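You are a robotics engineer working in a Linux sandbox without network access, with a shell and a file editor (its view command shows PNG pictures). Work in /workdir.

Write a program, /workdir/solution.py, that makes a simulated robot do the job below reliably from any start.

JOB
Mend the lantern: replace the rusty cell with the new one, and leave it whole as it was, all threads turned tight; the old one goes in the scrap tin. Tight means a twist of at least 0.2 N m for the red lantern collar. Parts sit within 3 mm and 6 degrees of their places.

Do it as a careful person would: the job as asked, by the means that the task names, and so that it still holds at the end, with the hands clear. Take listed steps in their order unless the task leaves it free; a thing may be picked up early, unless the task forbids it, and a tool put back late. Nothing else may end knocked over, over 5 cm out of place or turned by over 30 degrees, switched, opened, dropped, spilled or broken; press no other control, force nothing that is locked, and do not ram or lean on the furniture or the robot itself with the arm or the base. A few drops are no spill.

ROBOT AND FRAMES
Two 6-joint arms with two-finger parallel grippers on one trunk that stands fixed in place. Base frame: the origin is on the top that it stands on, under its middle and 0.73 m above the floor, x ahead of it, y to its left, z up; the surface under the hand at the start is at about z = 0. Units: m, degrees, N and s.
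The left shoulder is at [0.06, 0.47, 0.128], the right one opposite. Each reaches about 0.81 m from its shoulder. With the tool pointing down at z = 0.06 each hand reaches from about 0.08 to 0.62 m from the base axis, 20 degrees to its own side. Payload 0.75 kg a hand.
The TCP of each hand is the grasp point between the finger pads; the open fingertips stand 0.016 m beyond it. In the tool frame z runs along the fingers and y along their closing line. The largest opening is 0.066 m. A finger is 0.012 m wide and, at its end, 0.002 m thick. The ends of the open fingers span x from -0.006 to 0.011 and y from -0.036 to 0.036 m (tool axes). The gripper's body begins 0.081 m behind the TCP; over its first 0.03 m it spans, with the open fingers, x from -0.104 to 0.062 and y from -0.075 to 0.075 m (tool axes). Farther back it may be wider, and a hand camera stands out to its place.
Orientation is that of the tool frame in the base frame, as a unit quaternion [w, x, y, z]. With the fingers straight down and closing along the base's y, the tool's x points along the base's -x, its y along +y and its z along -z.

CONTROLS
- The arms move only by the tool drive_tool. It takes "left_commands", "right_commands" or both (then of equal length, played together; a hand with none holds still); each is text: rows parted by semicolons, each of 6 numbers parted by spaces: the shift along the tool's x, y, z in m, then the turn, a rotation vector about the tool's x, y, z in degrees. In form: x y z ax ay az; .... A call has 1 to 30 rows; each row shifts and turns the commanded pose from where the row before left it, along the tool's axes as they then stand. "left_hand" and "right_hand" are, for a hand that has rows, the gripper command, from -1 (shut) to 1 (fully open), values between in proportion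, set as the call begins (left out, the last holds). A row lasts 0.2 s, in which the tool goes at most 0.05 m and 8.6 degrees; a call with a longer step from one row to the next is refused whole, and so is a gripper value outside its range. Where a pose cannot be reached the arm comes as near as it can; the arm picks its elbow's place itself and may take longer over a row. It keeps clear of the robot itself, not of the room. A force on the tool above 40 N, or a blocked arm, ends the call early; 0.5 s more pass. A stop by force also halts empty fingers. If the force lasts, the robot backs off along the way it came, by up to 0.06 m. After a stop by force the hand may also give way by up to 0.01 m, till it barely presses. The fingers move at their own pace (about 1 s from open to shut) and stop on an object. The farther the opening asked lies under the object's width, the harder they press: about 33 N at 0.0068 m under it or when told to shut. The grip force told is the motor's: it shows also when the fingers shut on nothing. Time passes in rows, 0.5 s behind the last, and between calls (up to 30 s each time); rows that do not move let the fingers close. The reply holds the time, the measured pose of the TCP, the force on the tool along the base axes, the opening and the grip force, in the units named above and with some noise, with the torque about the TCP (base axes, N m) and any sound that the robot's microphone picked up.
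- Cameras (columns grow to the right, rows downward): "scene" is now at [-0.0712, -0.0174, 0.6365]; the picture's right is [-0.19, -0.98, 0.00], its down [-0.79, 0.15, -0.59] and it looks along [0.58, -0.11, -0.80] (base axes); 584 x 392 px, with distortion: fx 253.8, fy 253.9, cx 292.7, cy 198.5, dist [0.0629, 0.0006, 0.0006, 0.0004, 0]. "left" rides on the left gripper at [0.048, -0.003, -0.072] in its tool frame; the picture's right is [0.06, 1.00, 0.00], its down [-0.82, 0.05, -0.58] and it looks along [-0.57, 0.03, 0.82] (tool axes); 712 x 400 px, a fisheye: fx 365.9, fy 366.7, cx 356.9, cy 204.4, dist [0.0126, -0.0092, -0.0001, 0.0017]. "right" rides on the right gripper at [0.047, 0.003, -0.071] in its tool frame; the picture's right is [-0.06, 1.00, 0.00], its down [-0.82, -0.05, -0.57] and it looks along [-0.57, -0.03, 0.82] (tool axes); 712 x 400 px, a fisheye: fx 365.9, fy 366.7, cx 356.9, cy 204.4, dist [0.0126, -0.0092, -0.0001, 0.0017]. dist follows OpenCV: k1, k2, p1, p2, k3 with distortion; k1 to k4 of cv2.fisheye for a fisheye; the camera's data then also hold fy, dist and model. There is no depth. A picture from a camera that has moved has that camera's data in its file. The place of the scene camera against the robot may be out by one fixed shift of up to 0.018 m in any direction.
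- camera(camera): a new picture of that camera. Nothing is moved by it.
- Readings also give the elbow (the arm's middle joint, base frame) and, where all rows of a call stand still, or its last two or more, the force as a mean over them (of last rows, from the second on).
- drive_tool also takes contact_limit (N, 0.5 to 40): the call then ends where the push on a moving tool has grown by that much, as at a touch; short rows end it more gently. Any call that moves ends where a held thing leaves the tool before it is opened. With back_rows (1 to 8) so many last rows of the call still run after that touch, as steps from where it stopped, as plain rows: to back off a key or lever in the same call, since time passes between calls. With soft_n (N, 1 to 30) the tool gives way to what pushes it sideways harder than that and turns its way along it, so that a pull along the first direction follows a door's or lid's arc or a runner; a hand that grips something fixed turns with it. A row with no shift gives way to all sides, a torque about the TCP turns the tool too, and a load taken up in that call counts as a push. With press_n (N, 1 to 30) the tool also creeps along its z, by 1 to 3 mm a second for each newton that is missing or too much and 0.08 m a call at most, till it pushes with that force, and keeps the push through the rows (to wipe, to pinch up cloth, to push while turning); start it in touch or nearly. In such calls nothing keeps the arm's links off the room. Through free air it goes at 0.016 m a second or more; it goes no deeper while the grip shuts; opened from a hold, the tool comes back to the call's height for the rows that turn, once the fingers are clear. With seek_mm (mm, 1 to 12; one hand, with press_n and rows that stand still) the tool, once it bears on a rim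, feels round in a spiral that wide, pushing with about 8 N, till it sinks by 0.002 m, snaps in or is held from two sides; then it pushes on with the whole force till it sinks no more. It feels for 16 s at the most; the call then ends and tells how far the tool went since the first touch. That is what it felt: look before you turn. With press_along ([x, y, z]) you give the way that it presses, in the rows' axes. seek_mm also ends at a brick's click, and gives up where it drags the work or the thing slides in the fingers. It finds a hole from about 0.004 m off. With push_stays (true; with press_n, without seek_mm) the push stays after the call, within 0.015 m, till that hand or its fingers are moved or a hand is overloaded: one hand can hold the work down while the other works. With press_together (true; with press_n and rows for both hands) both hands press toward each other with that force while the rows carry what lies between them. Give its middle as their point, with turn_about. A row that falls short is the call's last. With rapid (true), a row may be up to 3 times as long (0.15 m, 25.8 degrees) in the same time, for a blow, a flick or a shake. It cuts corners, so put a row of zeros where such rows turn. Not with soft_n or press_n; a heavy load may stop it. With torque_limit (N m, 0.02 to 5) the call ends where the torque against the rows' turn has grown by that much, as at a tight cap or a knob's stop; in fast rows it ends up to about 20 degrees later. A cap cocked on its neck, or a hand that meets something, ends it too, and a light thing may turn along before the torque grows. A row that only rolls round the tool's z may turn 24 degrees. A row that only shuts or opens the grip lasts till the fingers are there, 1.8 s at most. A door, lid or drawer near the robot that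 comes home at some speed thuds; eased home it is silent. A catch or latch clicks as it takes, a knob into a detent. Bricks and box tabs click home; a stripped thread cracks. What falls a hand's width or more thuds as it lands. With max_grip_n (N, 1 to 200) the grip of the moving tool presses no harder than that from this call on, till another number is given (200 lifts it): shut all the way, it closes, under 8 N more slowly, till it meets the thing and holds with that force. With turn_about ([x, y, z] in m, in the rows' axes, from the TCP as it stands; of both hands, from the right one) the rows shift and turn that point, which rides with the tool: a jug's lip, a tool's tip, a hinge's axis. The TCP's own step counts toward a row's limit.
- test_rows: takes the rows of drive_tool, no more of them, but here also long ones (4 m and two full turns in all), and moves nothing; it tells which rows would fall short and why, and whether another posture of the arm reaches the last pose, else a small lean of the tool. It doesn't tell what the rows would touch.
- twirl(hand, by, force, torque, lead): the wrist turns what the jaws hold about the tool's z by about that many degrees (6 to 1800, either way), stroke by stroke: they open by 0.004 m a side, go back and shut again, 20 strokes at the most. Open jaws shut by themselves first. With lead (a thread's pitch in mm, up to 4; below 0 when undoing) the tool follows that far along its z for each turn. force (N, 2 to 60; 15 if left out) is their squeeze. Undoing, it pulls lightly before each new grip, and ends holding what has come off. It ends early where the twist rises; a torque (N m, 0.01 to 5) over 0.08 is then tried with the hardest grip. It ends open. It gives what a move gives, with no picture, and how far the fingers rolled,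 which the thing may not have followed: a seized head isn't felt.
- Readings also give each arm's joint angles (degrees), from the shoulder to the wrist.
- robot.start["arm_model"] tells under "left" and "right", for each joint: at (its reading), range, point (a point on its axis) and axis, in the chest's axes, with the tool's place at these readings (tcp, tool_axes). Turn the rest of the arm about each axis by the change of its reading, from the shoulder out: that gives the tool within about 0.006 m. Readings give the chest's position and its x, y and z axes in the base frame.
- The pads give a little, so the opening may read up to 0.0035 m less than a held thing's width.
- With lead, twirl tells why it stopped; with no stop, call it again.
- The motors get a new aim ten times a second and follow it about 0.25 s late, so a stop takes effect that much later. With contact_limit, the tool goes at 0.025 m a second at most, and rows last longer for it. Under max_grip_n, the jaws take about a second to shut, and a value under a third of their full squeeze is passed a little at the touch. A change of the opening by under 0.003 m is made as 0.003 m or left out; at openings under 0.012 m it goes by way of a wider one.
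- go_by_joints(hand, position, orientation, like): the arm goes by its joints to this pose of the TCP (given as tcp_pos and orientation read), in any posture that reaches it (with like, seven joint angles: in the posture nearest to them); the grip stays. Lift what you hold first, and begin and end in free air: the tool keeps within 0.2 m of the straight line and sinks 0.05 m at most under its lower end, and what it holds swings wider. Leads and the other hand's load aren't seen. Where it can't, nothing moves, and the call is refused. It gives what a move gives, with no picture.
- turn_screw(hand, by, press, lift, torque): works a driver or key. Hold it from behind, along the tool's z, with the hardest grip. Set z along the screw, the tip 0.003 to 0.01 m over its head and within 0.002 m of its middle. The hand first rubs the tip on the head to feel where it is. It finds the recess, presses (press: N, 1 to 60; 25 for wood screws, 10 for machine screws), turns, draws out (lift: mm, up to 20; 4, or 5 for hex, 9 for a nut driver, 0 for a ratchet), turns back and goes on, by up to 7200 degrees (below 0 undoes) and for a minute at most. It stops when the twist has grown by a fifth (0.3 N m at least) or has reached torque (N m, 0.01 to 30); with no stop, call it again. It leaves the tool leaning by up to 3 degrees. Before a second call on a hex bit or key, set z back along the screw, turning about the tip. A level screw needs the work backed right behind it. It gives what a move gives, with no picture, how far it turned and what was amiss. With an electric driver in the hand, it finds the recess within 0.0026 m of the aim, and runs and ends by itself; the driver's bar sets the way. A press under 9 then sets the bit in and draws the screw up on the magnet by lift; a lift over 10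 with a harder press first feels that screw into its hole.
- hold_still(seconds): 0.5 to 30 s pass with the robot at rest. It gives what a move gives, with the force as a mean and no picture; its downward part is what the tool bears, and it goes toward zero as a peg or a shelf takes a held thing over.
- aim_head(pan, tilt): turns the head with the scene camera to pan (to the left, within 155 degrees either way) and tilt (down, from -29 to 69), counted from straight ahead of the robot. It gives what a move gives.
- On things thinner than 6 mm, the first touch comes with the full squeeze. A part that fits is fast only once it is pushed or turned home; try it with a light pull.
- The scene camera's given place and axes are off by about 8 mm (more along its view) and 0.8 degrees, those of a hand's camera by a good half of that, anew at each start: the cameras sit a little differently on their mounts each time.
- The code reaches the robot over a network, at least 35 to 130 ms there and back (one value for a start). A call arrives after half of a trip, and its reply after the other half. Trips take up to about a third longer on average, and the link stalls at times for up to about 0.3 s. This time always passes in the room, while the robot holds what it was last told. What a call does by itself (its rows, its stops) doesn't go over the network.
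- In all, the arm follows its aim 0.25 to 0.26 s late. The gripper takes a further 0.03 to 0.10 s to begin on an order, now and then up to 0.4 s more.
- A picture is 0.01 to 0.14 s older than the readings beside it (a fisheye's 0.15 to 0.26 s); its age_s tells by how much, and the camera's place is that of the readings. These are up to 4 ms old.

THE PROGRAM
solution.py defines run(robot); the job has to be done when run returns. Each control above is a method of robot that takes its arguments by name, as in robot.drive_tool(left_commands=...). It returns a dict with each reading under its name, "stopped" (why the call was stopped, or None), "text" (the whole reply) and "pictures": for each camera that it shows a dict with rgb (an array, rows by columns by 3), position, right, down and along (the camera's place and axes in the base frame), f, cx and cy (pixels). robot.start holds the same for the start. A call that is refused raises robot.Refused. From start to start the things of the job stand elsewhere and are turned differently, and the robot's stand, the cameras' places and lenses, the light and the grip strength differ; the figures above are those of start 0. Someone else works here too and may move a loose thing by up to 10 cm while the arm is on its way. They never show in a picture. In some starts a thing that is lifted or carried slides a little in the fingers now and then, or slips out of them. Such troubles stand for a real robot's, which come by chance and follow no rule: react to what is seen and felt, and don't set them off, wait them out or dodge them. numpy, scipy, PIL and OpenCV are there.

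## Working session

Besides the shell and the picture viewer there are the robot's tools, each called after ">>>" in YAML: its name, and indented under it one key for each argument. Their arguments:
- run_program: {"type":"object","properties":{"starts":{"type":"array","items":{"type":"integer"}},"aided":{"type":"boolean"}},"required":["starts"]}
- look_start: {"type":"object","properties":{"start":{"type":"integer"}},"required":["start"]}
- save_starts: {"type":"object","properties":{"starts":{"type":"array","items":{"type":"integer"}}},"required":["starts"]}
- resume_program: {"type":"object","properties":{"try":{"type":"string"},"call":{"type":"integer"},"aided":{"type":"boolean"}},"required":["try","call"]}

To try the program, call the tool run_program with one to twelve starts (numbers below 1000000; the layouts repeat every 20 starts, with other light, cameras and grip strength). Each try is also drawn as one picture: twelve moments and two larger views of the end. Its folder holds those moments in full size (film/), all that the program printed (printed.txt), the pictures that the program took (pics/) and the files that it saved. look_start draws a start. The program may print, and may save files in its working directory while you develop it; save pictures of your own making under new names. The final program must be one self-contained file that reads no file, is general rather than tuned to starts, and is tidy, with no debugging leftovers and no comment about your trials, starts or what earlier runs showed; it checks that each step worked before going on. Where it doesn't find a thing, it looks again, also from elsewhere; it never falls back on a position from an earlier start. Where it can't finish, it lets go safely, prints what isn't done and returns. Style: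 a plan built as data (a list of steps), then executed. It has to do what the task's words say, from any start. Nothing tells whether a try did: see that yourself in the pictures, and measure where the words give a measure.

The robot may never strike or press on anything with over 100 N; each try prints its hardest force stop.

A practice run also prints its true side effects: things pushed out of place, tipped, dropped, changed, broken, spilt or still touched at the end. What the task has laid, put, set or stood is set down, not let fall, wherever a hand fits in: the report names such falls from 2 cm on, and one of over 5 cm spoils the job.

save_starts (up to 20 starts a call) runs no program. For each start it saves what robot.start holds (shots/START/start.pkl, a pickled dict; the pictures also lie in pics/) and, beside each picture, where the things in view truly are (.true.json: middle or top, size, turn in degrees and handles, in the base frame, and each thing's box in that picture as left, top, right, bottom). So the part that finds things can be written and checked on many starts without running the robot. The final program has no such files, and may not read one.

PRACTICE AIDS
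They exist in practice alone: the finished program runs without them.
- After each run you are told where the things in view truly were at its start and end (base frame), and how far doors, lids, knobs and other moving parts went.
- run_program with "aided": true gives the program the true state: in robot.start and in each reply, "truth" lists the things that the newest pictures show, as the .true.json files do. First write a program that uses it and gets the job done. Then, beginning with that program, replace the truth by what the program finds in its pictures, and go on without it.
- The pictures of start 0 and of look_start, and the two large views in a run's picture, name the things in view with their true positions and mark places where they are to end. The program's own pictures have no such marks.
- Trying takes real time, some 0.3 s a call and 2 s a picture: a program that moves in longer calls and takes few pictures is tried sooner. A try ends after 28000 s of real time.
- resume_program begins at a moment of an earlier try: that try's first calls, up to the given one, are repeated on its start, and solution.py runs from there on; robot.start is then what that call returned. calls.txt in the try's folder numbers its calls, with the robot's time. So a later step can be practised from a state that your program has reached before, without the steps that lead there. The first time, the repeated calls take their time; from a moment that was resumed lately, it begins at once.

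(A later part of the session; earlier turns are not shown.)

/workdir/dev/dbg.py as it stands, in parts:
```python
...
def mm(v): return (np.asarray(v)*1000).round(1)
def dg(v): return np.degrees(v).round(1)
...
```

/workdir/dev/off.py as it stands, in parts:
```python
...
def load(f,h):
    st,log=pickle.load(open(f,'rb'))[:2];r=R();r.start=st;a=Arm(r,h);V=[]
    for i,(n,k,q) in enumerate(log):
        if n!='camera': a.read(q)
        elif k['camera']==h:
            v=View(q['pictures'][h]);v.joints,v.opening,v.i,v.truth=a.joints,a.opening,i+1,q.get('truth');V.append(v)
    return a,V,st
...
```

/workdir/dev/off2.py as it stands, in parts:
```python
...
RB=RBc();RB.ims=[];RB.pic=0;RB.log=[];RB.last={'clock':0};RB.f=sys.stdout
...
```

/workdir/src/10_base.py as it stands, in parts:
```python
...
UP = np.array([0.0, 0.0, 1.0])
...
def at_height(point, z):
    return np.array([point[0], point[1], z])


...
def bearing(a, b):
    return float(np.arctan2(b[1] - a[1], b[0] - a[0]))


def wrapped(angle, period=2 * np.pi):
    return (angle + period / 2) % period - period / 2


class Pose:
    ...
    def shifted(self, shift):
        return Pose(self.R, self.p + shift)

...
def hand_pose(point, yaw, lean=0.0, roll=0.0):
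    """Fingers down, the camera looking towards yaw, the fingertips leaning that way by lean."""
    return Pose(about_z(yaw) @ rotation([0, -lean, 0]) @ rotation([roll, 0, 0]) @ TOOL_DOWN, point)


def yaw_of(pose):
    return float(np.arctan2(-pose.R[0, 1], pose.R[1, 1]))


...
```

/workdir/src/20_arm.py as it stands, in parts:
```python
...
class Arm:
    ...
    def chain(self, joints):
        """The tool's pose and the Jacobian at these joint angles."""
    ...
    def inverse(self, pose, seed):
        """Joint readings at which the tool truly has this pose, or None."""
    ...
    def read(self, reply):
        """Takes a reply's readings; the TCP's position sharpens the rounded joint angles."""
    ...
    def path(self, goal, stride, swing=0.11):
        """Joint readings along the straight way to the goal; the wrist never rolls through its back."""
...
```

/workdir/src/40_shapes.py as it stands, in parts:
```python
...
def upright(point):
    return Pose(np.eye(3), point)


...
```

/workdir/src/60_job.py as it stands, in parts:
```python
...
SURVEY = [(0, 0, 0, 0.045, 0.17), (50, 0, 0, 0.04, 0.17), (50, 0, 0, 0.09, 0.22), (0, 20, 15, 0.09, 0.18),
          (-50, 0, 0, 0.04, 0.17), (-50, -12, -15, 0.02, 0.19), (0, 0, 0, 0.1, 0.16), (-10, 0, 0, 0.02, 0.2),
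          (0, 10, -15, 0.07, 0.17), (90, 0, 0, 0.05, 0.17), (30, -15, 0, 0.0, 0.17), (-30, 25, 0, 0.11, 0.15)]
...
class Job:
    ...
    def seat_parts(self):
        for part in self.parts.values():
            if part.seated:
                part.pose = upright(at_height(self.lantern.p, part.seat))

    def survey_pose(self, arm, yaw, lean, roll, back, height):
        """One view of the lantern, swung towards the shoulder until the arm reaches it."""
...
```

>>> run_program:
  starts: [0,16,3,7]
  aided: true

```text
start 0: the program ran to its end; ended at 85 s after 69 calls; force stops 0; side effects: none; picture: runs/016_start0/film.png
truly, at the start (base frame, m): cell middle [0.319, 0.05, 0.035], turned 66.0 degrees; white light head middle [0.33, 0.16, 0.085], turned -90.0 degrees; silver reflector middle [0.33, 0.16, 0.09], turned -90.0 degrees; clear lantern globe middle [0.33, 0.16, 0.092], turned -90.0 degrees; red lantern collar middle [0.33, 0.16, 0.059], turned -90.0 degrees; scrap tin top [0.349, -0.082, 0.004], turned -166.0 degrees; scrap tin middle [0.349, -0.082, 0.02], turned -166.0 degrees; red lantern foot middle [0.329, 0.16, 0.028], turned -90.0 degrees; leaflet middle [0.554, 0.165, 0.133], turned -88.0 degrees; porcelain fuse cover middle [0.38, -0.36, 0.016], turned -86.0 degrees; red cartridge fuse middle [0.275, -0.368, 0.011], turned -86.0 degrees
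truly, at the end (base frame, m): cell middle [0.319, 0.05, 0.035], turned 66.0 degrees; white light head middle [0.33, 0.16, 0.085], turned -90.0 degrees; silver reflector middle [0.33, 0.16, 0.09], turned -90.0 degrees; clear lantern globe middle [0.33, 0.16, 0.092], turned -90.0 degrees; red lantern collar middle [0.33, 0.16, 0.059], turned -90.0 degrees; scrap tin top [0.349, -0.082, 0.004], turned -166.0 degrees; red lantern foot middle [0.329, 0.16, 0.028], turned -90.0 degrees; scrap tin middle [0.349, -0.082, 0.02], turned -166.0 degrees; leaflet middle [0.554, 0.165, 0.133], turned -88.0 degrees
Stopped: the right arm cannot reach [0.282 0.058 0.155]. Not done: find the lantern, the new cell and the tin; unscrew the collar; take the collar off; take the globe off; take the light head with its reflector off; put the rusty cell in the scrap tin; put the new cell in; put the light head back; put the globe back; put the collar back; screw the collar tight; take the hands away

start 16: the program ran to its end; ended at 522 s after 406 calls; force stops 0; side effects: lantern cell is still touched; picture: runs/016_start16/film.png
truly, at the start (base frame, m): cell middle [0.297, -0.149, 0.035], turned 158.0 degrees; white light head middle [0.33, 0.01, 0.085], turned -90.0 degrees; silver reflector middle [0.33, 0.01, 0.09], turned -90.0 degrees; clear lantern globe middle [0.33, 0.01, 0.092], turned -90.0 degrees; red lantern collar middle [0.33, 0.01, 0.059], turned -90.0 degrees; scrap tin top [0.408, -0.215, 0.004], turned -105.0 degrees; red lantern foot middle [0.329, 0.01, 0.028], turned -90.0 degrees; scrap tin middle [0.408, -0.215, 0.02], turned -105.0 degrees; leaflet middle [0.586, 0.118, 0.133], turned -79.0 degrees; porcelain fuse cover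 middle [0.38, -0.51, 0.016], turned -86.0 degrees; red cartridge fuse middle [0.275, -0.518, 0.011], turned -86.0 degrees; brown switch dome middle [0.49, -0.485, 0.013], turned -90.0 degrees
truly, at the end (base frame, m): cell middle [0.334, 0.016, 0.12], turned 165.0 degrees; white light head middle [0.166, -0.043, 0.029], turned -109.0 degrees; silver reflector middle [0.166, -0.043, 0.034], turned -109.0 degrees; clear lantern globe middle [0.167, 0.077, 0.033], turned -105.0 degrees; red lantern collar middle [0.249, 0.176, 0.021], turned 88.0 degrees; rusty cell middle [0.408, -0.215, 0.039], turned -140.0 degrees; scrap tin top [0.408, -0.215, 0.004], turned -105.0 degrees; red lantern foot middle [0.33, 0.01, 0.028], turned -90.0 degrees; leaflet middle [0.586, 0.118, 0.133], turned -79.0 degrees; scrap tin middle [0.408, -0.215, 0.02], turned -105.0 degrees
Stopped: no recovery yet. Not done: put the new cell in; put the light head back; put the globe back; put the collar back; screw the collar tight; take the hands away

start 3: the program ran to its end; ended at 830 s after 648 calls; force stops 0; side effects: none; picture: runs/016_start3/film.png
truly, at the start (base frame, m): cell middle [0.201, -0.004, 0.035], turned 87.0 degrees; white light head middle [0.33, 0.16, 0.085], turned -90.0 degrees; silver reflector middle [0.33, 0.16, 0.09], turned -90.0 degrees; clear lantern globe middle [0.33, 0.16, 0.092], turned -90.0 degrees; red lantern collar middle [0.33, 0.16, 0.059], turned -90.0 degrees; scrap tin top [0.348, -0.005, 0.004], turned -96.0 degrees; scrap tin middle [0.348, -0.005, 0.02], turned -96.0 degrees; leaflet middle [0.562, 0.239, 0.133], turned -79.0 degrees; red lantern foot middle [0.329, 0.16, 0.028], turned -90.0 degrees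; porcelain fuse cover middle [0.38, -0.36, 0.016], turned -86.0 degrees; red cartridge fuse middle [0.275, -0.368, 0.011], turned -86.0 degrees; brown switch dome middle [0.49, -0.335, 0.013], turned -90.0 degrees
truly, at the end (base frame, m): white light head middle [0.331, 0.159, 0.085], turned -87.0 degrees; silver reflector middle [0.331, 0.159, 0.09], turned -87.0 degrees; clear lantern globe middle [0.331, 0.16, 0.092], turned -91.0 degrees; red lantern collar middle [0.33, 0.16, 0.059], turned 77.0 degrees; rusty cell middle [0.348, -0.004, 0.039], turned -98.0 degrees; scrap tin top [0.348, -0.005, 0.004], turned -96.0 degrees; blue cartridge fuse middle [0.275, -0.434, 0.011], turned -87.0 degrees; porcelain fuse cover middle [0.38, -0.43, 0.016], turned -88.0 degrees; red cartridge fuse middle [0.275, -0.368, 0.011], turned -86.0 degrees; yellow cartridge fuse middle [0.275, -0.5, 0.011], turned -95.0 degrees; porcelain fuse cover middle [0.38, -0.5, 0.016], turned -93.0 degrees; porcelain fuse cover middle [0.38, -0.36, 0.016], turned -86.0 degrees; porcelain tumbler switch middle [0.49, -0.42, 0.02], turned -90.0 degrees; porcelain tumbler switch middle [0.49, -0.5, 0.02], turned -90.0 degrees; brown switch dome middle [0.49, -0.335, 0.013], turned -90.0 degrees; red lantern foot middle [0.33, 0.16, 0.028], turned -91.0 degrees
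The lantern is mended.

start 7: the program ran to its end; ended at 567 s after 408 calls; force stops 0; side effects: lantern cell is still touched; picture: runs/016_start7/film.png
truly, at the start (base frame, m): cell middle [0.356, -0.037, 0.035], turned -126.0 degrees; white light head middle [0.28, 0.06, 0.085], turned -90.0 degrees; silver reflector middle [0.28, 0.06, 0.09], turned -90.0 degrees; clear lantern globe middle [0.28, 0.06, 0.092], turned -90.0 degrees; red lantern collar middle [0.28, 0.06, 0.059], turned -90.0 degrees; scrap tin top [0.264, -0.196, 0.004], turned -122.0 degrees; red lantern foot middle [0.279, 0.06, 0.028], turned -90.0 degrees; scrap tin middle [0.264, -0.196, 0.02], turned -122.0 degrees; leaflet middle [0.588, 0.105, 0.133], turned -95.0 degrees
truly, at the end (base frame, m): cell middle [0.278, 0.064, 0.116], turned -128.0 degrees; white light head middle [0.315, 0.336, 0.029], turned -55.0 degrees; silver reflector middle [0.314, 0.336, 0.034], turned -55.0 degrees; clear lantern globe middle [0.151, 0.177, 0.033], turned -101.0 degrees; red lantern collar middle [0.252, 0.236, 0.021], turned 92.0 degrees; rusty cell middle [0.263, -0.195, 0.039], turned -133.0 degrees; scrap tin top [0.264, -0.196, 0.004], turned -122.0 degrees; red lantern foot middle [0.278, 0.061, 0.028], turned -90.0 degrees; porcelain fuse cover middle [0.33, -0.46, 0.016], turned -86.0 degrees; porcelain fuse cover middle [0.33, -0.53, 0.016], turned -88.0 degrees; red cartridge fuse middle [0.225, -0.468, 0.011], turned -86.0 degrees; brown switch dome middle [0.44, -0.435, 0.013], turned -90.0 degrees; blue cartridge fuse middle [0.225, -0.534, 0.011], turned -87.0 degrees; porcelain fuse cover middle [0.33, -0.6, 0.016], turned -93.0 degrees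; porcelain tumbler switch middle [0.44, -0.52, 0.02], turned -90.0 degrees; scrap tin middle [0.264, -0.196, 0.02], turned -122.0 degrees
Stopped: no recovery yet. Not done: put the new cell in; put the light head back; put the globe back; put the collar back; screw the collar tight; take the hands away
```

```bash
cd /workdir; sed -n '/STEP put the new cell/,$p' runs/016_start3/notes.txt | grep -v "in hand\|transfer" | cut -c1-330; for s in 16 7; do echo == $s; tail -12 runs/016_start$s/notes.txt | cut -c1-330; done
```

```text
#284 t374 STEP put the new cell in
#289 t379           TRUE old 348 -4 39 y-98 t0
#289 t379 recognise new cell [196.5  -3.1   0. ] 0.98 [0.22, 0.29]
#293 t383 refine new cell [196.5  -3.1   0. ] [-0. -0.  0.] 0.72
#306 t400 lower False 94.4(-1.0,1.9)F1.4 87.9(-0.3,0.2)F1.3 86.3(-0.4,0.6)F1.4 82.9(-0.5,0.2)F1.4 79.5(0.3,-1.2)F1.3 78.9(-0.0,-0.4)F1.4 75.4(0.0,-0.5)F1.5 73.4(0.2,-0.3)F1.7 72.5(-0.2,-0.3)F2.1 69.6(-0.1,-0.4)F1.4
#307 t402 closed new cell 0.031 23.3 [196.5  -1.7  67.7]
#310 t406           TRUE new 201 -4 107 y87 t2
#315 t412           TRUE new 330 159 112 y112 t1
#339 t444 lower True 141.6(0.1,-0.6)F0.8 134.2(-0.7,0.2)F0.6 125.2(0.1,-0.4)F0.8 116.1(0.1,-0.0)F0.8 107.2(-0.1,-0.0)F1.1 98.7(-0.4,0.1)F1.1 95.7(-0.4,0.4)F0.7 92.8(-0.4,0.4)F1.0 89.0(0.3,-0.5)F0.4 86.1(-0.1,0.1)F0.5 83.2(-0.4,0.1)F0.8 80.3(-0.0,-0.2)F1.1 77.0(-0.4,0.2)F0.7 75.6(-0.3,0.2)F7.6
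#340 t445 put new cell True [ 0.4 -0.5 -0.5] tilt [-0.   0.2]
#344 t451           TRUE new 331 159 43 y112 t0
#344 t451 refine new cell [326.2 160.1   8. ] [0.1 0.  0. ] 0.89
#344 t451 STEP put the light head back
#347 t454 recognise head [190.6  78.3   0. ] 0.80 [0.0, 0.14, 0.15]
#352 t458 refine head [190.6  78.6   0. ] [0.  0.3 0. ] 0.55
#363 t474 lower False 48.2(1.1,0.5)F2.0 45.8(0.7,1.0)F2.2 44.0(0.9,0.2)F2.2 41.5(1.1,-0.4)F2.0 38.3(0.6,0.3)F1.7 34.9(0.4,0.4)F2.1 32.2(-0.7,0.1)F1.5 29.4(-0.3,-0.7)F2.3 25.8(-0.6,-1.5)F1.4 23.3(-0.4,-1.8)F1.6
#364 t476 closed head 0.0377 23.9 [192.1  80.1  22. ]
#367 t480           TRUE head 195 79 116 y-108 t1 | refl 194 80 121 y-107 t1
#371 t484           TRUE head 330 158 125 y-86 t4 | refl 330 158 130 y-84 t4
#386 t504 lower True 116.2(0.5,0.6)F1.8 107.5(-0.9,0.1)F1.3 99.2(-0.5,-0.6)F2.1 96.1(-0.7,-0.3)F1.6 92.6(-0.6,-0.4)F1.4 90.3(0.1,-0.6)F1.6 88.1(-0.1,-0.3)F1.7 85.4(0.1,-0.5)F1.7 82.6(0.0,-0.1)F1.8 78.9(-0.4,0.2)F4.2 78.2(-0.7,0.5)F6.7
#387 t505 put head True [ 0.8 -0.6  1.6] tilt [-0.3  0.3]
#391 t511           TRUE head 331 159 85 y-85 t0 | refl 330 159 90 y-84 t0
#391 t511 refine head [326.1 159.7  56. ] [-0.4 -0.2  0. ] 0.64
#391 t511 STEP put the globe back
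#396 t516 recognise globe [150.7 158.9   0. ] 0.74 [0.17]
#401 t521 refine globe [150.5 158.7   0. ] [-0.2 -0.3  0. ] 0.81
#414 t538 lower False 73.2(-0.6,-0.2)F2.2 64.0(-0.8,-0.0)F2.2 61.1(-0.5,-0.2)F2.2 58.5(-0.2,0.5)F2.0 55.4(0.2,0.5)F2.5 52.9(0.1,0.7)F2.2 49.9(0.2,-0.1)F2.1 48.3(0.1,0.4)F1.9 47.3(-0.1,0.0)F2.3 46.1(-0.1,-0.2)F2.0
#415 t540 closed globe 0.0438 23.9 [150.7 158.6  45.9]
#418 t545           TRUE globe 153 160 159 y-113 t0
#421 t548           TRUE globe 329 160 165 y-88 t0
#449 t586 lower True 178.1(0.7,0.1)F-0.3 172.4(-0.7,1.2)F2.1 162.6(0.4,0.1)F1.9 154.5(-0.6,-0.2)F1.8 145.9(-0.5,-0.2)F2.2 136.4(-0.3,-0.7)F2.1 127.3(0.2,-1.1)F1.9 121.2(-0.6,-0.3)F1.9 118.2(-0.7,-0.2)F1.9 114.6(-0.0,-1.0)F1.6 112.3(-0.4,-0.5)F1.8 109.4(-0.2,0.8)F1.9 106.3(-0.3,0.9)F2.4 105.0(-0.6,1.3)F4.3 104.9(-0.6,1.4)F13.0
#450 t587 put globe True [ 1.3 -1.9  0.1] tilt [-0.6  0.6]
#454 t593           TRUE globe 331 159 92 y-88 t0
#454 t593 refine globe [326.8 159.   59. ] [-0.1  0.4  0. ] 0.52
#454 t593 STEP put the collar back
#459 t598 recognise collar [310.9 339.6   0. ] 0.95 [0.22, 0.26, 0.28]
#464 t604 refine collar [310.5 339.8   0. ] [-0.5  0.2  0. ] 0.93
#475 t618 lower False 56.4(-0.8,0.7)F2.5 54.0(-1.0,0.2)F2.2 50.5(-0.3,0.1)F2.4 47.8(0.2,-0.4)F2.2 44.6(-0.1,-0.3)F2.0 42.3(-0.9,0.2)F2.3 38.6(-1.0,0.3)F2.4 37.3(-1.0,0.2)F2.3 34.0(0.4,-0.5)F2.0 31.1(0.3,-0.4)F1.9
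#476 t620 closed collar 0.0571 22.8 [309.8 340.3  31. ]
#479 t625           TRUE collar 312 340 158 y109 t0
#483 t629           TRUE collar 331 159 162 y87 t1
#517 t675 lower True 172.4(-1.6,2.3)F0.5 163.6(-0.5,0.8)F1.7 156.0(-0.3,-0.7)F1.4 150.1(-0.5,-0.6)F1.8 140.9(-0.6,-0.5)F1.8 131.7(-0.7,-0.2)F1.9 122.2(-0.7,-0.6)F2.0 112.5(-0.0,-0.5)F0.7 104.7(-0.1,-0.0)F2.0 98.5(0.0,-0.1)F1.9 95.7(-0.1,-0.1)F1.7 91.3(0.4,-0.3)F1.8 88.9(0.3,-0.3)F1.7 87.1(0.1,-0.1)F1.7 83.8(-0.3,0.4)F1.8 81.1(-0
#518 t676 put collar True [ 0.6 -0.4 -0.8] tilt [-0.1  0.2]
#520 t681 STEP screw the collar tight
#538 t702 screw 0 0.04/1.2/81.7/-0.3 0.05/0.4/81.5/-0.6 0.06/0.3/81.2/-0.4 0.03/0.5/80.9/-0.5 0.06/0.4/80.9/-0.7 0.05/-0.3/80.9/-0.7 0.05/0.0/80.9/-0.6 0.05/-0.3/80.9/-0.1 0.05/0.1/80.4/-0.3
#540 t704           TRUE globe 329 160 92 y-90 t1 | collar 329 160 70 y-92 t1
#555 t722 screw 1 0.06/0.0/77.8/-0.5 0.07/-0.6/77.6/-0.3 0.05/0.2/77.2/-0.4 0.05/-0.3/77.1/-0.5 0.03/0.7/76.8/-0.5 0.06/-0.6/76.7/-0.6 0.04/-0.4/76.6/-0.5 0.04/0.1/76.4/-0.6 0.02/0.0/76.2/-0.4
#557 t723           TRUE globe 331 158 92 y-89 t0 | collar 331 159 67 y88 t0
#571 t741 screw 2 0.03/1.9/75.1/-0.4 0.03/2.5/74.9/-0.4 0.06/1.6/74.7/-0.3 0.05/0.6/74.5/-0.4 0.08/-0.2/74.3/-0.8 0.00/6.2/74.0/-0.4 0.07/-0.1/73.8/-0.8 0.03/1.1/73.5/-0.5 0.08/0.5/73.4/-0.6
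#573 t742           TRUE globe 329 160 92 y-90 t0 | collar 330 161 65 y-91 t0
#587 t760 screw 3 0.05/0.6/73.6/-0.2 0.04/4.9/73.4/-0.5 0.11/0.7/73.3/-0.3 0.07/1.8/73.1/-0.2 0.05/2.9/72.7/-0.3 0.07/1.5/72.5/-0.3 0.06/2.2/72.4/-0.4 0.05/2.3/72.2/-0.3 0.06/3.9/72.0/-0.5
#589 t761           TRUE collar 330 160 63 y90 t0
#610 t784 screw 4 0.04/7.3/73.3/-0.3 -0.01/8.1/73.1/-0.3 0.06/7.9/72.8/-0.3 0.08/5.6/72.6/-0.6 0.06/6.9/72.3/-0.4 0.06/7.1/72.2/-0.3 0.04/8.1/71.9/0.0 0.05/8.4/71.4/-0.0 0.05/9.9/71.3/-0.0
#612 t785           TRUE collar 331 160 61 y-90 t0
#627 t804 screw 5 0.07/0.1/72.0/-0.4 0.09/-0.4/71.8/-0.4 0.03/-0.4/71.7/-0.5 0.05/0.6/71.6/-0.2 0.05/1.3/71.4/-0.5 0.05/-0.5/71.1/-0.6 0.09/0.2/71.0/-0.5 0.12/-0.9/70.7/-0.3 0.17/-0.2/70.4/-1.1
#629 t806           TRUE globe 329 158 92 y-89 t1
#635 t814 screw 6 0.37/6.6/66.8/-1.9
#637 t815           TRUE globe 331 160 92 y-91 t0 | collar 330 160 59 y77 t0
#638 t817 STEP take the hands away
== 16
#375 t487 refine new cell [ 297.2 -152.1    0. ] [0.1 0.3 0. ] 0.87
#385 t500 lower False 89.5(-0.4,-0.1)F2.2 86.7(-0.2,0.2)F2.6 82.5(-0.0,0.2)F1.9 80.3(-0.4,-0.3)F2.2 77.4(0.0,0.2)F2.1 74.9(0.1,0.1)F2.3 71.9(-0.4,-0.5)F2.0 70.9(-0.0,-0.1)F2.1 68.0(0.1,0.1)F1.2
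#386 t501 closed new cell 0.031 25.5 [ 296.2 -153.3   67.9]
#389 t505           TRUE new 296 -150 120 y158 t0
#389 t505 in hand new cell w 0.031 at [ 295.1 -153.    84. ] change [0.5 0.2 0.6] tilt [0.9 0.7] 0.82
#394 t510           TRUE new 335 18 109 y165 t1
#394 t510 in hand new cell w 0.031 at [333.3  14.4  73.2] change [ 0.6 -0.  -0.3] tilt [0.2 0.4] 0.88
#399 t517 lower True 137.9(0.0,-1.1)F0.5 133.7(0.4,-0.3)F0.5 128.8(0.3,-0.9)F0.5 125.9(0.6,-0.3)F0.4 123.7(-0.1,-1.0)F5.5
#400 t518 put new cell True [-0.2  0.7 47.3] tilt [0.2 0.3]
#400 t518 MISHAP the new cell did not come to rest in its place
#402 t520           TRUE new 334 17 91 y165 t0
#405 t522           TRUE new 334 16 120 y165 t0
== 7
#371 t521 refine new cell [356.5 -33.6   0. ] [ 0.1 -0.   0. ] 0.65
#383 t538 lower False 95.4(-0.6,1.2)F1.9 91.8(-0.2,0.4)F2.0 88.4(-0.1,0.2)F2.0 86.2(0.0,0.1)F2.2 83.6(-0.0,-0.2)F2.0 80.3(-0.2,0.1)F1.8 74.2(1.0,-2.0)F0.5 72.4(-0.2,0.1)F0.8 71.2(-0.2,0.1)F1.7 70.1(0.1,0.1)F1.6 69.7(0.1,0.1)F1.8
#384 t540 closed new cell 0.0312 23.6 [355.  -30.3  67.4]
#387 t544           TRUE new 356 -37 117 y-126 t1
#387 t544 in hand new cell w 0.0312 at [355.5 -32.8  81.7] change [0.6 0.2 0.2] tilt [ 0.7 -1.3] 0.82
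#393 t550           TRUE new 280 60 108 y-129 t1
#393 t550 in hand new cell w 0.0312 at [278.7  63.7  72.3] change [ 0.4 -0.  -0.1] tilt [ 0.5 -0.7] 0.72
#401 t561 lower True 139.6(-0.3,1.6)F-0.5 138.7(-1.2,2.4)F0.8 134.6(-0.5,1.0)F0.9 132.4(-0.3,0.8)F0.8 128.4(-0.2,0.4)F0.8 124.7(0.3,-0.4)F0.7 123.4(-0.1,0.3)F0.8 121.6(-0.1,0.5)F4.9
#402 t563 put new cell True [ 0.1 -1.2 45.1] tilt [-0.1  0.6]
#402 t563 MISHAP the new cell did not come to rest in its place
#404 t564           TRUE new 280 59 88 y-128 t1
#407 t567           TRUE new 278 64 116 y-128 t1
```

```bash
cd /workdir; grep "in hand head" runs/016_start3/notes.txt; head -8 runs/016_start3/calls.txt | cut -c1-150; tail -2 runs/016_start3/calls.txt | cut -c1-150; cat > dev/t4.py <<'E'
exec(open('dev/off2.py').read())
st=pickle.load(open('shots/0/start.pkl','rb'));RB.start=st;job=Job(RB);job.lantern=upright([.326,.162,0]);job.seat_parts()
a=job.arms[1];print(dg(a.limits).T)
for e in SURVEY:
    p=job.survey_pose(a,*e)
    if p is None: print(e,None);continue
    try: w=a.path(p,.03);a.joints=w[-1];print(e,mm(p.p),dg(w[-1]))
    except Trouble as t: print(e,mm(p.p),t,dg(p.R[:,2]))
E
python dev/t4.py
```

```text
#209 t278 in hand head w 0.0377 at [323.1 160.7  92.2] change [-1.2 -0.1 -0.9] tilt [-1.   1.1] 0.57
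#213 t283 in hand head w 0.0377 at [190.6  80.8  19.5] change [-0.1 -0.   0.7] tilt [-0.4 -0.9] 0.65
#367 t480 in hand head w 0.0377 at [190.9  80.2  88. ] change [-0.9 -0.  -1.5] tilt [-0.5  2.7] 0.47
#371 t484 in hand head w 0.0377 at [324.8 160.1  97.2] change [ 0.6 -0.1  0. ] tilt [ 0.6 -0.3] 0.59
1 1.8 s drive_tool
2 5.6 s drive_tool
3 6.7 s aim_head
4 7.7 s hold_still
5 7.7 s camera
6 10.3 s drive_tool
7 11.0 s drive_tool
8 12.1 s hold_still
647 830.0 s hold_still
648 830.0 s camera
[[-175. -104.    2. -175. -105. -175.]
 [ 175.   70.  178.  175.  126.  175.]]
(0, 0, 0, 0.045, 0.17) [292.1  81.4 156. ] [67.2 43.6 37.9  0.  83.6 -0. ]
(50, 0, 0, 0.04, 0.17) [265.8  98.  164.6] [70.4 39.8 44.2 -1.1 76.1 53.3]
(50, 0, 0, 0.09, 0.22) [218.7  84.7 197.5] [74.7 38.3 39.5 -1.9 87.4 57.3]
(0, 20, 15, 0.09, 0.18) [328.1  63.5 180. ] [ 57.3  40.8  40.6  18.3  81.9 -12.5]
(-50, 0, 0, 0.04, 0.17) [322.3  74.3 164.6] [ 63.9  39.8  44.2   1.1  76.1 -53.4]
(-50, -12, -15, 0.02, 0.19) [278.5  80.7 171.7] [ 75.4  39.6  44.8 -21.5  80.  -40.1]
(0, 0, 0, 0.1, 0.16) [282.   57.3 154.9] the right arm cannot reach [0.282 0.057 0.155] [  1.9   4.6 -57.1]
(-10, 0, 0, 0.02, 0.2) [295.5  80.5 181.2] [ 66.8  38.6  43.1   0.1  78.4 -10.4]
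(0, 10, -15, 0.07, 0.17) [258.6  98.6 164.5] [ 76.4  50.   25.4 -17.2  92.1   8.6]
(90, 0, 0, 0.05, 0.17) [252.1 115.2 167.9] [72.6 38.3 47.5 -2.4 69.4 95.7]
(30, -15, 0, 0.0, 0.17) [293.   83.7 164.1] [64.4 42.7 38.7  8.3 82.2 25.3]
(-30, 25, 0, 0.11, 0.15) [339.8  52.9 156.5] [ 56.5  36.5  52.7  16.8  72.  -43.3]
```

View /workdir/runs/016_start3/fits.jpg

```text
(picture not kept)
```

```bash
cd /workdir; cat >> dev/t4.py <<'E'
p=job.survey_pose(a,0,0,0,0.1,0.16)
for dz in (0,.005):
    pose=p.shifted(dz*UP);heading = bearing(a.shoulder, pose.p);seed = a.home_joints.copy();seed[1:5] = np.radians([10, 80, 0, 90])
    for joint, wanted in ((0, heading), (5, yaw_of(pose))):
        now, jacobian = a.chain(seed);has = bearing(a.shoulder, now.p) if joint == 0 else yaw_of(now);seed[joint] += wrapped(wanted - has) * np.sign(jacobian[5, joint])
    j=a.inverse(pose,seed);print(dg(seed),j is not None and dg(j))
for r in np.arange(.5,.6,.01):
    pose=hand_pose(at_height(a.shoulder,.16)+[r,0,0],0);j=a.inverse(pose,np.radians([0,10,80,0,90,0]));print(round(r,2),j is not None and dg(j))
E
python dev/t4.py | tail -13
```

```text
(-30, 25, 0, 0.11, 0.15) [339.8  52.9 156.5] [ 56.5  36.5  52.7  16.8  72.  -43.3]
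[67.2 10.  80.   0.  90.  -0. ] [67.2 48.1 28.5  0.  98.5 -0. ]
[67.2 10.  80.   0.  90.  -0. ] [ 67.2  48.9  25.9   0.  100.2  -0. ]
0.5 [-0.  29.6 60.3  0.  90.1 -0. ]
0.51 [-0.  32.2 56.   0.  91.9 -0. ]
0.52 [-0.  35.  51.2  0.  93.9 -0. ]
0.53 [-0.  38.  45.8  0.  96.2 -0. ]
0.54 [-0.  41.6 39.4  0.  99.1 -0. ]
0.55 [ -0.   46.2  31.    0.  102.9  -0. ]
0.56 False
0.57 False
0.58 False
0.59 False
```

```bash
cd /workdir; ls; wc -l src/*.py dev/dbg.py; cat mk.sh; cat src/10_base.py src/20_arm.py
```

```text
dev
mk.sh
pics
runs
shots
solution.py
src
start0
  189 src/10_base.py
  223 src/20_arm.py
  182 src/30_calib.py
  270 src/40_shapes.py
  531 src/60_job.py
   52 dev/dbg.py
 1447 total
#!/bin/bash
cd /workdir
if [ "$1" = final ]; then cat src/*.py | grep -v '#DBG' > solution.py; else cat src/*.py dev/dbg.py $1 > solution.py; fi
python -c "import ast;ast.parse(open('solution.py').read())"; wc -l solution.py
import cv2
import numpy as np
from scipy.optimize import least_squares
from scipy.spatial.transform import Rotation

UP = np.array([0.0, 0.0, 1.0])
TOOL_DOWN = np.diag([-1.0, 1.0, -1.0])
MAX_OPENING = 0.066


class Trouble(Exception):
    """A step cannot be finished."""


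class Mishap(Trouble):
    """An attempt failed in a way that another attempt may mend."""


# ---------------------------------------------------------------- geometry

def rotation(vector):
    return cv2.Rodrigues(np.asarray(vector, float))[0]


def rotation_vector(matrix):
    return Rotation.from_matrix(matrix).as_rotvec()


def about_z(angle):
    return rotation([0.0, 0.0, angle])


def unit(v):
    return v / (np.linalg.norm(v, axis=-1, keepdims=True) + 1e-12)


def at_height(point, z):
    return np.array([point[0], point[1], z])


def gap(a, b):
    return float(np.hypot(a[0] - b[0], a[1] - b[1]))


def bearing(a, b):
    return float(np.arctan2(b[1] - a[1], b[0] - a[0]))


def wrapped(angle, period=2 * np.pi):
    return (angle + period / 2) % period - period / 2


class Pose:
    """A rigid frame: axes R (as columns) and origin p."""

    def __init__(self, R, p):
        self.R, self.p = np.asarray(R, float), np.asarray(p, float)

    def __matmul__(self, other):
        return Pose(self.R @ other.R, self.R @ other.p + self.p)

    def inverse(self):
        return Pose(self.R.T, -self.R.T @ self.p)

    def apply(self, points):
        return np.asarray(points) @ self.R.T + self.p

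    def local(self, points):
        return (np.asarray(points) - self.p) @ self.R

    def shifted(self, shift):
        return Pose(self.R, self.p + shift)

    def nudged(self, x):
        """Shifted by x[:3] and turned about its origin by x[3:], both in the parent's axes."""
        return Pose(rotation(x[3:6]) @ self.R, self.p + x[:3])

    def error_to(self, other):
        return np.r_[other.p - self.p, rotation_vector(other.R @ self.R.T)]


def hand_pose(point, yaw, lean=0.0, roll=0.0):
    """Fingers down, the camera looking towards yaw, the fingertips leaning that way by lean."""
    return Pose(about_z(yaw) @ rotation([0, -lean, 0]) @ rotation([roll, 0, 0]) @ TOOL_DOWN, point)


def yaw_of(pose):
    return float(np.arctan2(-pose.R[0, 1], pose.R[1, 1]))


# ---------------------------------------------------------------- pictures

class View:
    """A picture with its lens and its camera's pose."""

    def __init__(self, data):
        self.rgb = np.asarray(data["rgb"], np.float32)
        self.f = np.array([data["f"], data.get("fy", data["f"])])
        self.centre = np.array([data["cx"], data["cy"]])
        self.k = np.r_[data.get("dist", []), np.zeros(5)]
        self.fisheye = data.get("model") == "fisheye"
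        u, _, v = np.linalg.svd(np.array([data["right"], data["down"], data["along"]], float).T)
        self.pose = Pose(u @ v, data["position"])
        self.joints = self.opening = self.tool = self.held = None
        self.tensors, self.colours = {}, {}

    def pixels(self, points, pose=None):
        x, y, z = np.moveaxis((pose or self.pose).local(points), -1, 0)
        k = self.k
        if self.fisheye:
            r = np.hypot(x, y) + 1e-12
            t = np.arctan2(r, z)
            s = np.minimum(t * t, 2.5)
            scale = t * (1 + s * (k[0] + s * (k[1] + s * (k[2] + s * k[3])))) / r
        else:
            z = np.maximum(z, 1e-3)
            s = (x * x + y * y) / (z * z)
            scale = (1 + s * (k[0] + s * k[1])) / z
        return np.stack([x * scale, y * scale], -1) * self.f + self.centre

    def rays(self, pixels):
        q = (np.asarray(pixels, float) - self.centre) / self.f
        d = np.linalg.norm(q, axis=-1, keepdims=True) + 1e-12
        t, k = d, self.k
        for _ in range(8):
            s = t * t
            t = d / (1 + s * (k[0] + s * (k[1] + self.fisheye * s * (k[2] + s * k[3]))))
        t = t if self.fisheye else np.arctan(t)
        return np.concatenate([q / d * np.sin(t), np.cos(t)], -1) @ self.pose.R.T

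    def on_plane(self, pixels, z):
        rays = self.rays(pixels)
        return self.pose.p + rays * (z - self.pose.p[2]) / np.minimum(rays[..., 2:], -1e-3)

    def inside(self, pixels, margin=4):
        size = np.array(self.rgb.shape[1::-1])
        return np.all((pixels >= margin) & (pixels <= size - 1 - margin), axis=-1)


def sample(image, pixels):
    """The image's values at these (fractional) pixels."""
    flat = np.asarray(pixels, np.float32).reshape(-1, 2)
    count = len(flat)
    flat = np.concatenate([flat, np.zeros((1024 - count % 1024, 2), np.float32)]).reshape(-1, 1024, 2)
    values = cv2.remap(image, flat, None, cv2.INTER_LINEAR, borderMode=cv2.BORDER_REPLICATE)
    return values.reshape(-1, *image.shape[2:])[:count].reshape(*np.shape(pixels)[:-1], *image.shape[2:])


def redness(rgb):
    return (rgb[..., 0] - rgb[..., 1]) / (rgb.sum(-1) + 30)


def blueness(rgb):
    return (rgb[..., 2] - rgb[..., 0]) / (rgb.sum(-1) + 30)


def ramp(value, low, high):
    return np.clip((value - low) / (high - low), 0, 1)


def image_normals(view, pose, points, tangents):
    """Pixels of a contour, and its normals there (to the left of the tangents' way)."""
    pixels = view.pixels(points, pose)
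    along = unit(view.pixels(points + 1e-4 * unit(tangents), pose) - pixels)
    return pixels, np.stack([along[:, 1], -along[:, 0]], -1)


def find_edges(view, pixels, normals, reach, rate):
    """Seeks along each normal the step that rate(inner colour, outer colour) likes best."""
    steps = np.arange(-reach - 2, reach + 2.01, 0.5)
    profile = sample(view.rgb, pixels[:, None] + normals[:, None] * steps[:, None])
    slope = np.linalg.norm(profile[:, 6:-2] - profile[:, 2:-6], axis=-1)
    steps = steps[4:-4]
    merit = rate(profile[:, :-8], profile[:, 8:]) * np.sqrt(slope) * np.exp(-0.5 * (steps / (reach + 1)) ** 2)
    found = pixels + normals * steps[merit.argmax(1), None]
    fine = np.arange(-2.5, 2.51, 0.5)
    for _ in range(2):
        profile = sample(view.rgb, found[:, None] + normals[:, None] * fine[:, None])
        profile = profile - profile[:, :1]
        rise = profile[:, -1:]
        share = np.clip((profile * rise).sum(-1) / ((rise * rise).sum(-1) + 1), 0, 1)
        found = found + normals * (2.5 - 0.25 * (share[:, 1:] + share[:, :-1]).sum(1))[:, None]
    return found, (merit.max(1) > 1.0) & view.inside(found)


def solve(residuals, start, scale):
    """Robust least squares; residuals are in standard deviations."""
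    return least_squares(residuals, start, loss="soft_l1", x_scale=scale, max_nfev=25).x


# ---------------------------------------------------------------- arms

JOINTS = [0, 1, 3, 4, 5, 6]
OFFSET_SPREAD = np.radians([1.0, 0.8, 0.8, 2.0, 2.0, 2.0])
FRICTION_BAND = np.radians([0.08, 0.6, 0.35, 0.08, 0.15, 0.1])
LEAST_ELBOW_BEND = np.radians(20)


class Arm:
    """One arm: its kinematics, its calibration, and motion that allows for joint friction."""

    def __init__(self, robot, side):
        self.robot, self.side = robot, side
        start = robot.start
        model, chest = start["arm_model"][side], np.array(start["chest position"])
        self.home_joints = np.radians(model["at"])[JOINTS]
        self.limits = np.radians(model["range"])[JOINTS]
        self.pivots = np.array(model["point"])[JOINTS] + chest
        self.axes = unit(np.array(model["axis"])[JOINTS])
        u, _, v = np.linalg.svd(np.array(model["tool_axes"]).T)
        self.home = Pose(u @ v, np.array(model["tcp"]) + chest)
        self.shoulder = self.pivots[1]
        self.offsets = np.zeros(6)
        self.band = FRICTION_BAND.copy()
        self.slack = np.zeros(6)
        self.read(start)
        self.given_mount = self.pose.inverse() @ View(start["pictures"][side]).pose
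        self.mount = self.given_mount
        self.command = self.joints.copy()
        self.held = self.grip = None
        self.calibrated = self.parked = False

    def chain(self, joints):
        """The tool's pose and the Jacobian at these joint angles."""
        R, t, pivots, axes = np.eye(3), np.zeros(3), [], []
        for pivot, axis, angle in zip(self.pivots, self.axes, joints - self.home_joints):
            pivots.append(R @ pivot + t)
            axes.append(R @ axis)
            turn = rotation(axis * angle)
            t, R = t + R @ (pivot - turn @ pivot), R @ turn
        pose = Pose(R, t) @ self.home
        return pose, np.vstack([np.cross(axes, pose.p - np.array(pivots)).T, np.array(axes).T])

    def forward(self, joints):
        return self.chain(joints)[0]

    def inverse(self, pose, seed):
        """Joint readings at which the tool truly has this pose, or None."""
        joints = seed + self.offsets
        for _ in range(40):
            now, jacobian = self.chain(joints)
            error = now.error_to(pose)
            if np.abs(error).max() < 1e-5:
                joints = joints - self.offsets
                within = (joints > self.limits[:, 0] + 0.04) & (joints < self.limits[:, 1] - 0.04)
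                return joints if within.all() else None
            step = np.linalg.solve(jacobian.T @ jacobian + 1e-6 * np.eye(6), jacobian.T @ error)
            joints = joints + step * min(1.0, 0.4 / np.abs(step).max())
        return None

    def reaches(self, pose):
        """Whether the pose lies well within reach, in the usual elbow-up posture."""
        heading = bearing(self.shoulder, pose.p)
        seed = self.home_joints.copy()
        seed[1:5] = np.radians([10, 80, 0, 90])
        for joint, wanted in ((0, heading), (5, yaw_of(pose))):
            now, jacobian = self.chain(seed)
            has = bearing(self.shoulder, now.p) if joint == 0 else yaw_of(now)
            seed[joint] += wrapped(wanted - has) * np.sign(jacobian[5, joint])
        seed[5] = wrapped(seed[5])
        joints = self.inverse(pose, seed)
        return joints is not None and joints[2] > LEAST_ELBOW_BEND

    @property
    def pose(self):
        """The tool's true pose."""
        return self.forward(self.joints + self.offsets)

    def read(self, reply):
        """Takes a reply's readings; the TCP's position sharpens the rounded joint angles."""
        side = self.side
        joints = np.radians(reply[side + "_joint angles"])[JOINTS]
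        pose, jacobian = self.chain(joints)
        lever = jacobian[:3]
        miss = np.array(reply[side + "_tcp_pos"]) - pose.p
        self.joints = joints + lever.T @ np.linalg.solve(lever @ lever.T + 0.06 * np.eye(3), miss)
        self.opening = reply[side + "_gripper_width"]
        self.squeeze = reply[side + "_gripper_force"]
        self.force = np.array(reply[side + "_force"])
        self.moment = np.array(reply[side + "_moment"])
        self.reply = reply

    def call(self, control, **arguments):
        self.read(getattr(self.robot, control)(**arguments))
        return self.reply

    def send(self, commands, opening=None, **options):
        """Drives the commanded pose through these joint angles, one row each."""
        if opening is not None:
            options[self.side + "_hand"] = float(np.clip(2 * opening / MAX_OPENING - 1, -1, 1))
        poses = [self.forward(joints) for joints in [self.command, *commands]]
        steps = [a.inverse() @ b for a, b in zip(poses, poses[1:])]
        rows = [" ".join(f"{v:.5f}" for v in np.r_[s.p, np.degrees(rotation_vector(s.R))]) for s in steps]
        reply = self.call("drive_tool", **{self.side + "_commands": ";".join(rows)}, **options)
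        self.command = commands[-1]
        if reply["stopped"]:
            self.forget_command()
        return reply

    def forget_command(self):
        self.command, self.slack = self.joints.copy(), np.zeros(6)

    def path(self, goal, stride, swing=0.11):
        """Joint readings along the straight way to the goal; the wrist never rolls through its back."""
        start = self.pose
        headings = [bearing(self.shoulder, pose.p) for pose in (start, goal)]
        twist = headings[1] + wrapped(yaw_of(goal) - headings[1]) - headings[0] - wrapped(yaw_of(start) - headings[0])
        tilt = rotation_vector(about_z(-twist) @ goal.R @ start.R.T)
        count = int(max(1, np.ceil(np.linalg.norm(goal.p - start.p) / stride),
                        np.ceil(np.linalg.norm(tilt + twist * UP) / swing)))
        way, skipped = [self.joints], 0
        for share in np.arange(1, count + 1) / count:
            turn = about_z(share * twist) @ rotation(share * tilt)
            joints = self.inverse(Pose(turn @ start.R, start.p + share * (goal.p - start.p)), way[-1])
            if joints is None or joints[2] < LEAST_ELBOW_BEND / 2:
                skipped += 1
            else:
                way += list(np.linspace(way[-1], joints, 2 + 2 * skipped)[1:])
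                skipped = 0
        if skipped:
            raise Trouble(f"the {self.side} arm cannot reach {goal.p.round(3)}")
        return way[1:]

    def follow(self, way, **options):
        """Runs along a path in free air, leading each joint by its friction band."""
        for first in range(0, len(way), 28):
            before, command, slack = self.joints, self.command, self.slack
            rest = command - before - slack
            commands, last, lead = [], before, slack
            for joints in way[first:first + 28]:
                step = joints - last
                lead = np.where(np.abs(step) > 5e-4, 0.85 * self.band * np.sign(step), 0.8 * lead)
                if not commands and len(way) > 1:
                    commands.append(last + rest + lead)
                commands.append(joints + rest + lead)
                last = joints
            reply = self.send(commands, **options)
            if reply["stopped"]:
                return reply
            moved = self.joints - before
            slack = np.clip(self.command - self.joints - rest, -self.band, self.band)
            sliding = (moved * lead > 0) & (np.abs(moved) > 2e-3) & (np.abs(step) > 5e-4)
            self.slack = np.where(sliding, 0.85 * self.band * np.sign(moved), slack)
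        return reply

    def move(self, goal, stride=0.03, within=None, **options):
        """Goes straight to a true pose; with within (m), corrects until it is that near."""
        for _ in range(8):
            reply = self.follow(self.path(goal, stride), **options)
            if reply["stopped"]:
                raise Mishap(f"the {self.side} arm was stopped: {reply['stopped']}")
            error = self.pose.error_to(goal)
            if within is None or np.linalg.norm(error * [1, 1, 0.5, 0.06, 0.06, 0.02]) < within:
                break
            options = {}

    def nudge(self, change):
        """Shifts and turns the command a little, lets the arm settle and returns the upward force."""
        joints = self.inverse(self.forward(self.command + self.offsets).nudged(change), self.command)
        if joints is None:
            raise Trouble(f"the {self.side} arm is at the end of its reach")
        reply = self.send([joints] * 4)
        if reply["stopped"]:
            raise Mishap(f"the {self.side} arm was stopped: {reply['stopped']}")
        return reply.get(self.side + "_mean force", self.force)[2]

    def lower(self, goal, step=0.003, guided=-1.0, touch=4.0):
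        """Feels its way down to the goal and tells whether it met something; it steers less below guided."""
        forces, lags = [], []
        trace = []  #DBG
        touched = False
        for _ in range(80):
            error = self.pose.error_to(goal)
            if touched or error[2] > -0.0013:
                break
            steer = 0.5 if self.pose.p[2] > guided and error[2] < -0.006 else 0.15
            lags.append(self.command - self.joints)
            forces.append(self.nudge(np.r_[steer * error[:2], max(-step, 0.45 * error[2]), 0.4 * steer * error[3:5], 0]))
            touched = len(forces) > 2 and forces[-1] > np.median(forces[-8:-1]) + touch
            trace.append('%.1f(%.1f,%.1f)F%.1f' % (self.pose.p[2] * 1000, *mm(self.pose.error_to(goal)[:2]), forces[-1]))  #DBG
        log('lower', touched, ' '.join(trace if len(trace) < 12 else trace[:-8:3] + trace[-8:]))  #DBG
        if touched:
            self.send([self.joints + np.median(lags[-5:], axis=0)] * 3)
        return touched

    def roll(self, angle, rise=0.0, pace=0.35, **options):
        """Rolls the command about the tool's axis."""
        start, commands = self.forward(self.command + self.offsets), [self.command]
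        count = int(np.ceil(abs(angle) / pace))
        for share in np.arange(1, count + 1) / count:
            commands.append(self.inverse(Pose(start.R @ about_z(share * angle), start.p + share * rise * UP), commands[-1]))
            if commands[-1] is None:
                raise Trouble(f"the {self.side} wrist cannot roll that far")
        return self.send(commands[1:], **options)

    def set_opening(self, opening, **options):
        self.send([self.command] * 3, opening=opening, **options)

    def release(self):
        self.set_opening(MAX_OPENING)
        self.held = self.grip = None

    def look(self):
        """A picture from the hand's camera, taken at rest, with its true pose."""
        self.call("hold_still", seconds=0.5)
        view = View(self.robot.camera(camera=self.side)["pictures"][self.side])
        view.joints, view.opening, view.tool = self.joints, self.opening, self.pose
        view.pose = view.tool @ self.mount
        if self.held:
            view.held = view.tool @ self.grip, self.held.shape
        seen(self, view)  #DBG
        return view
```

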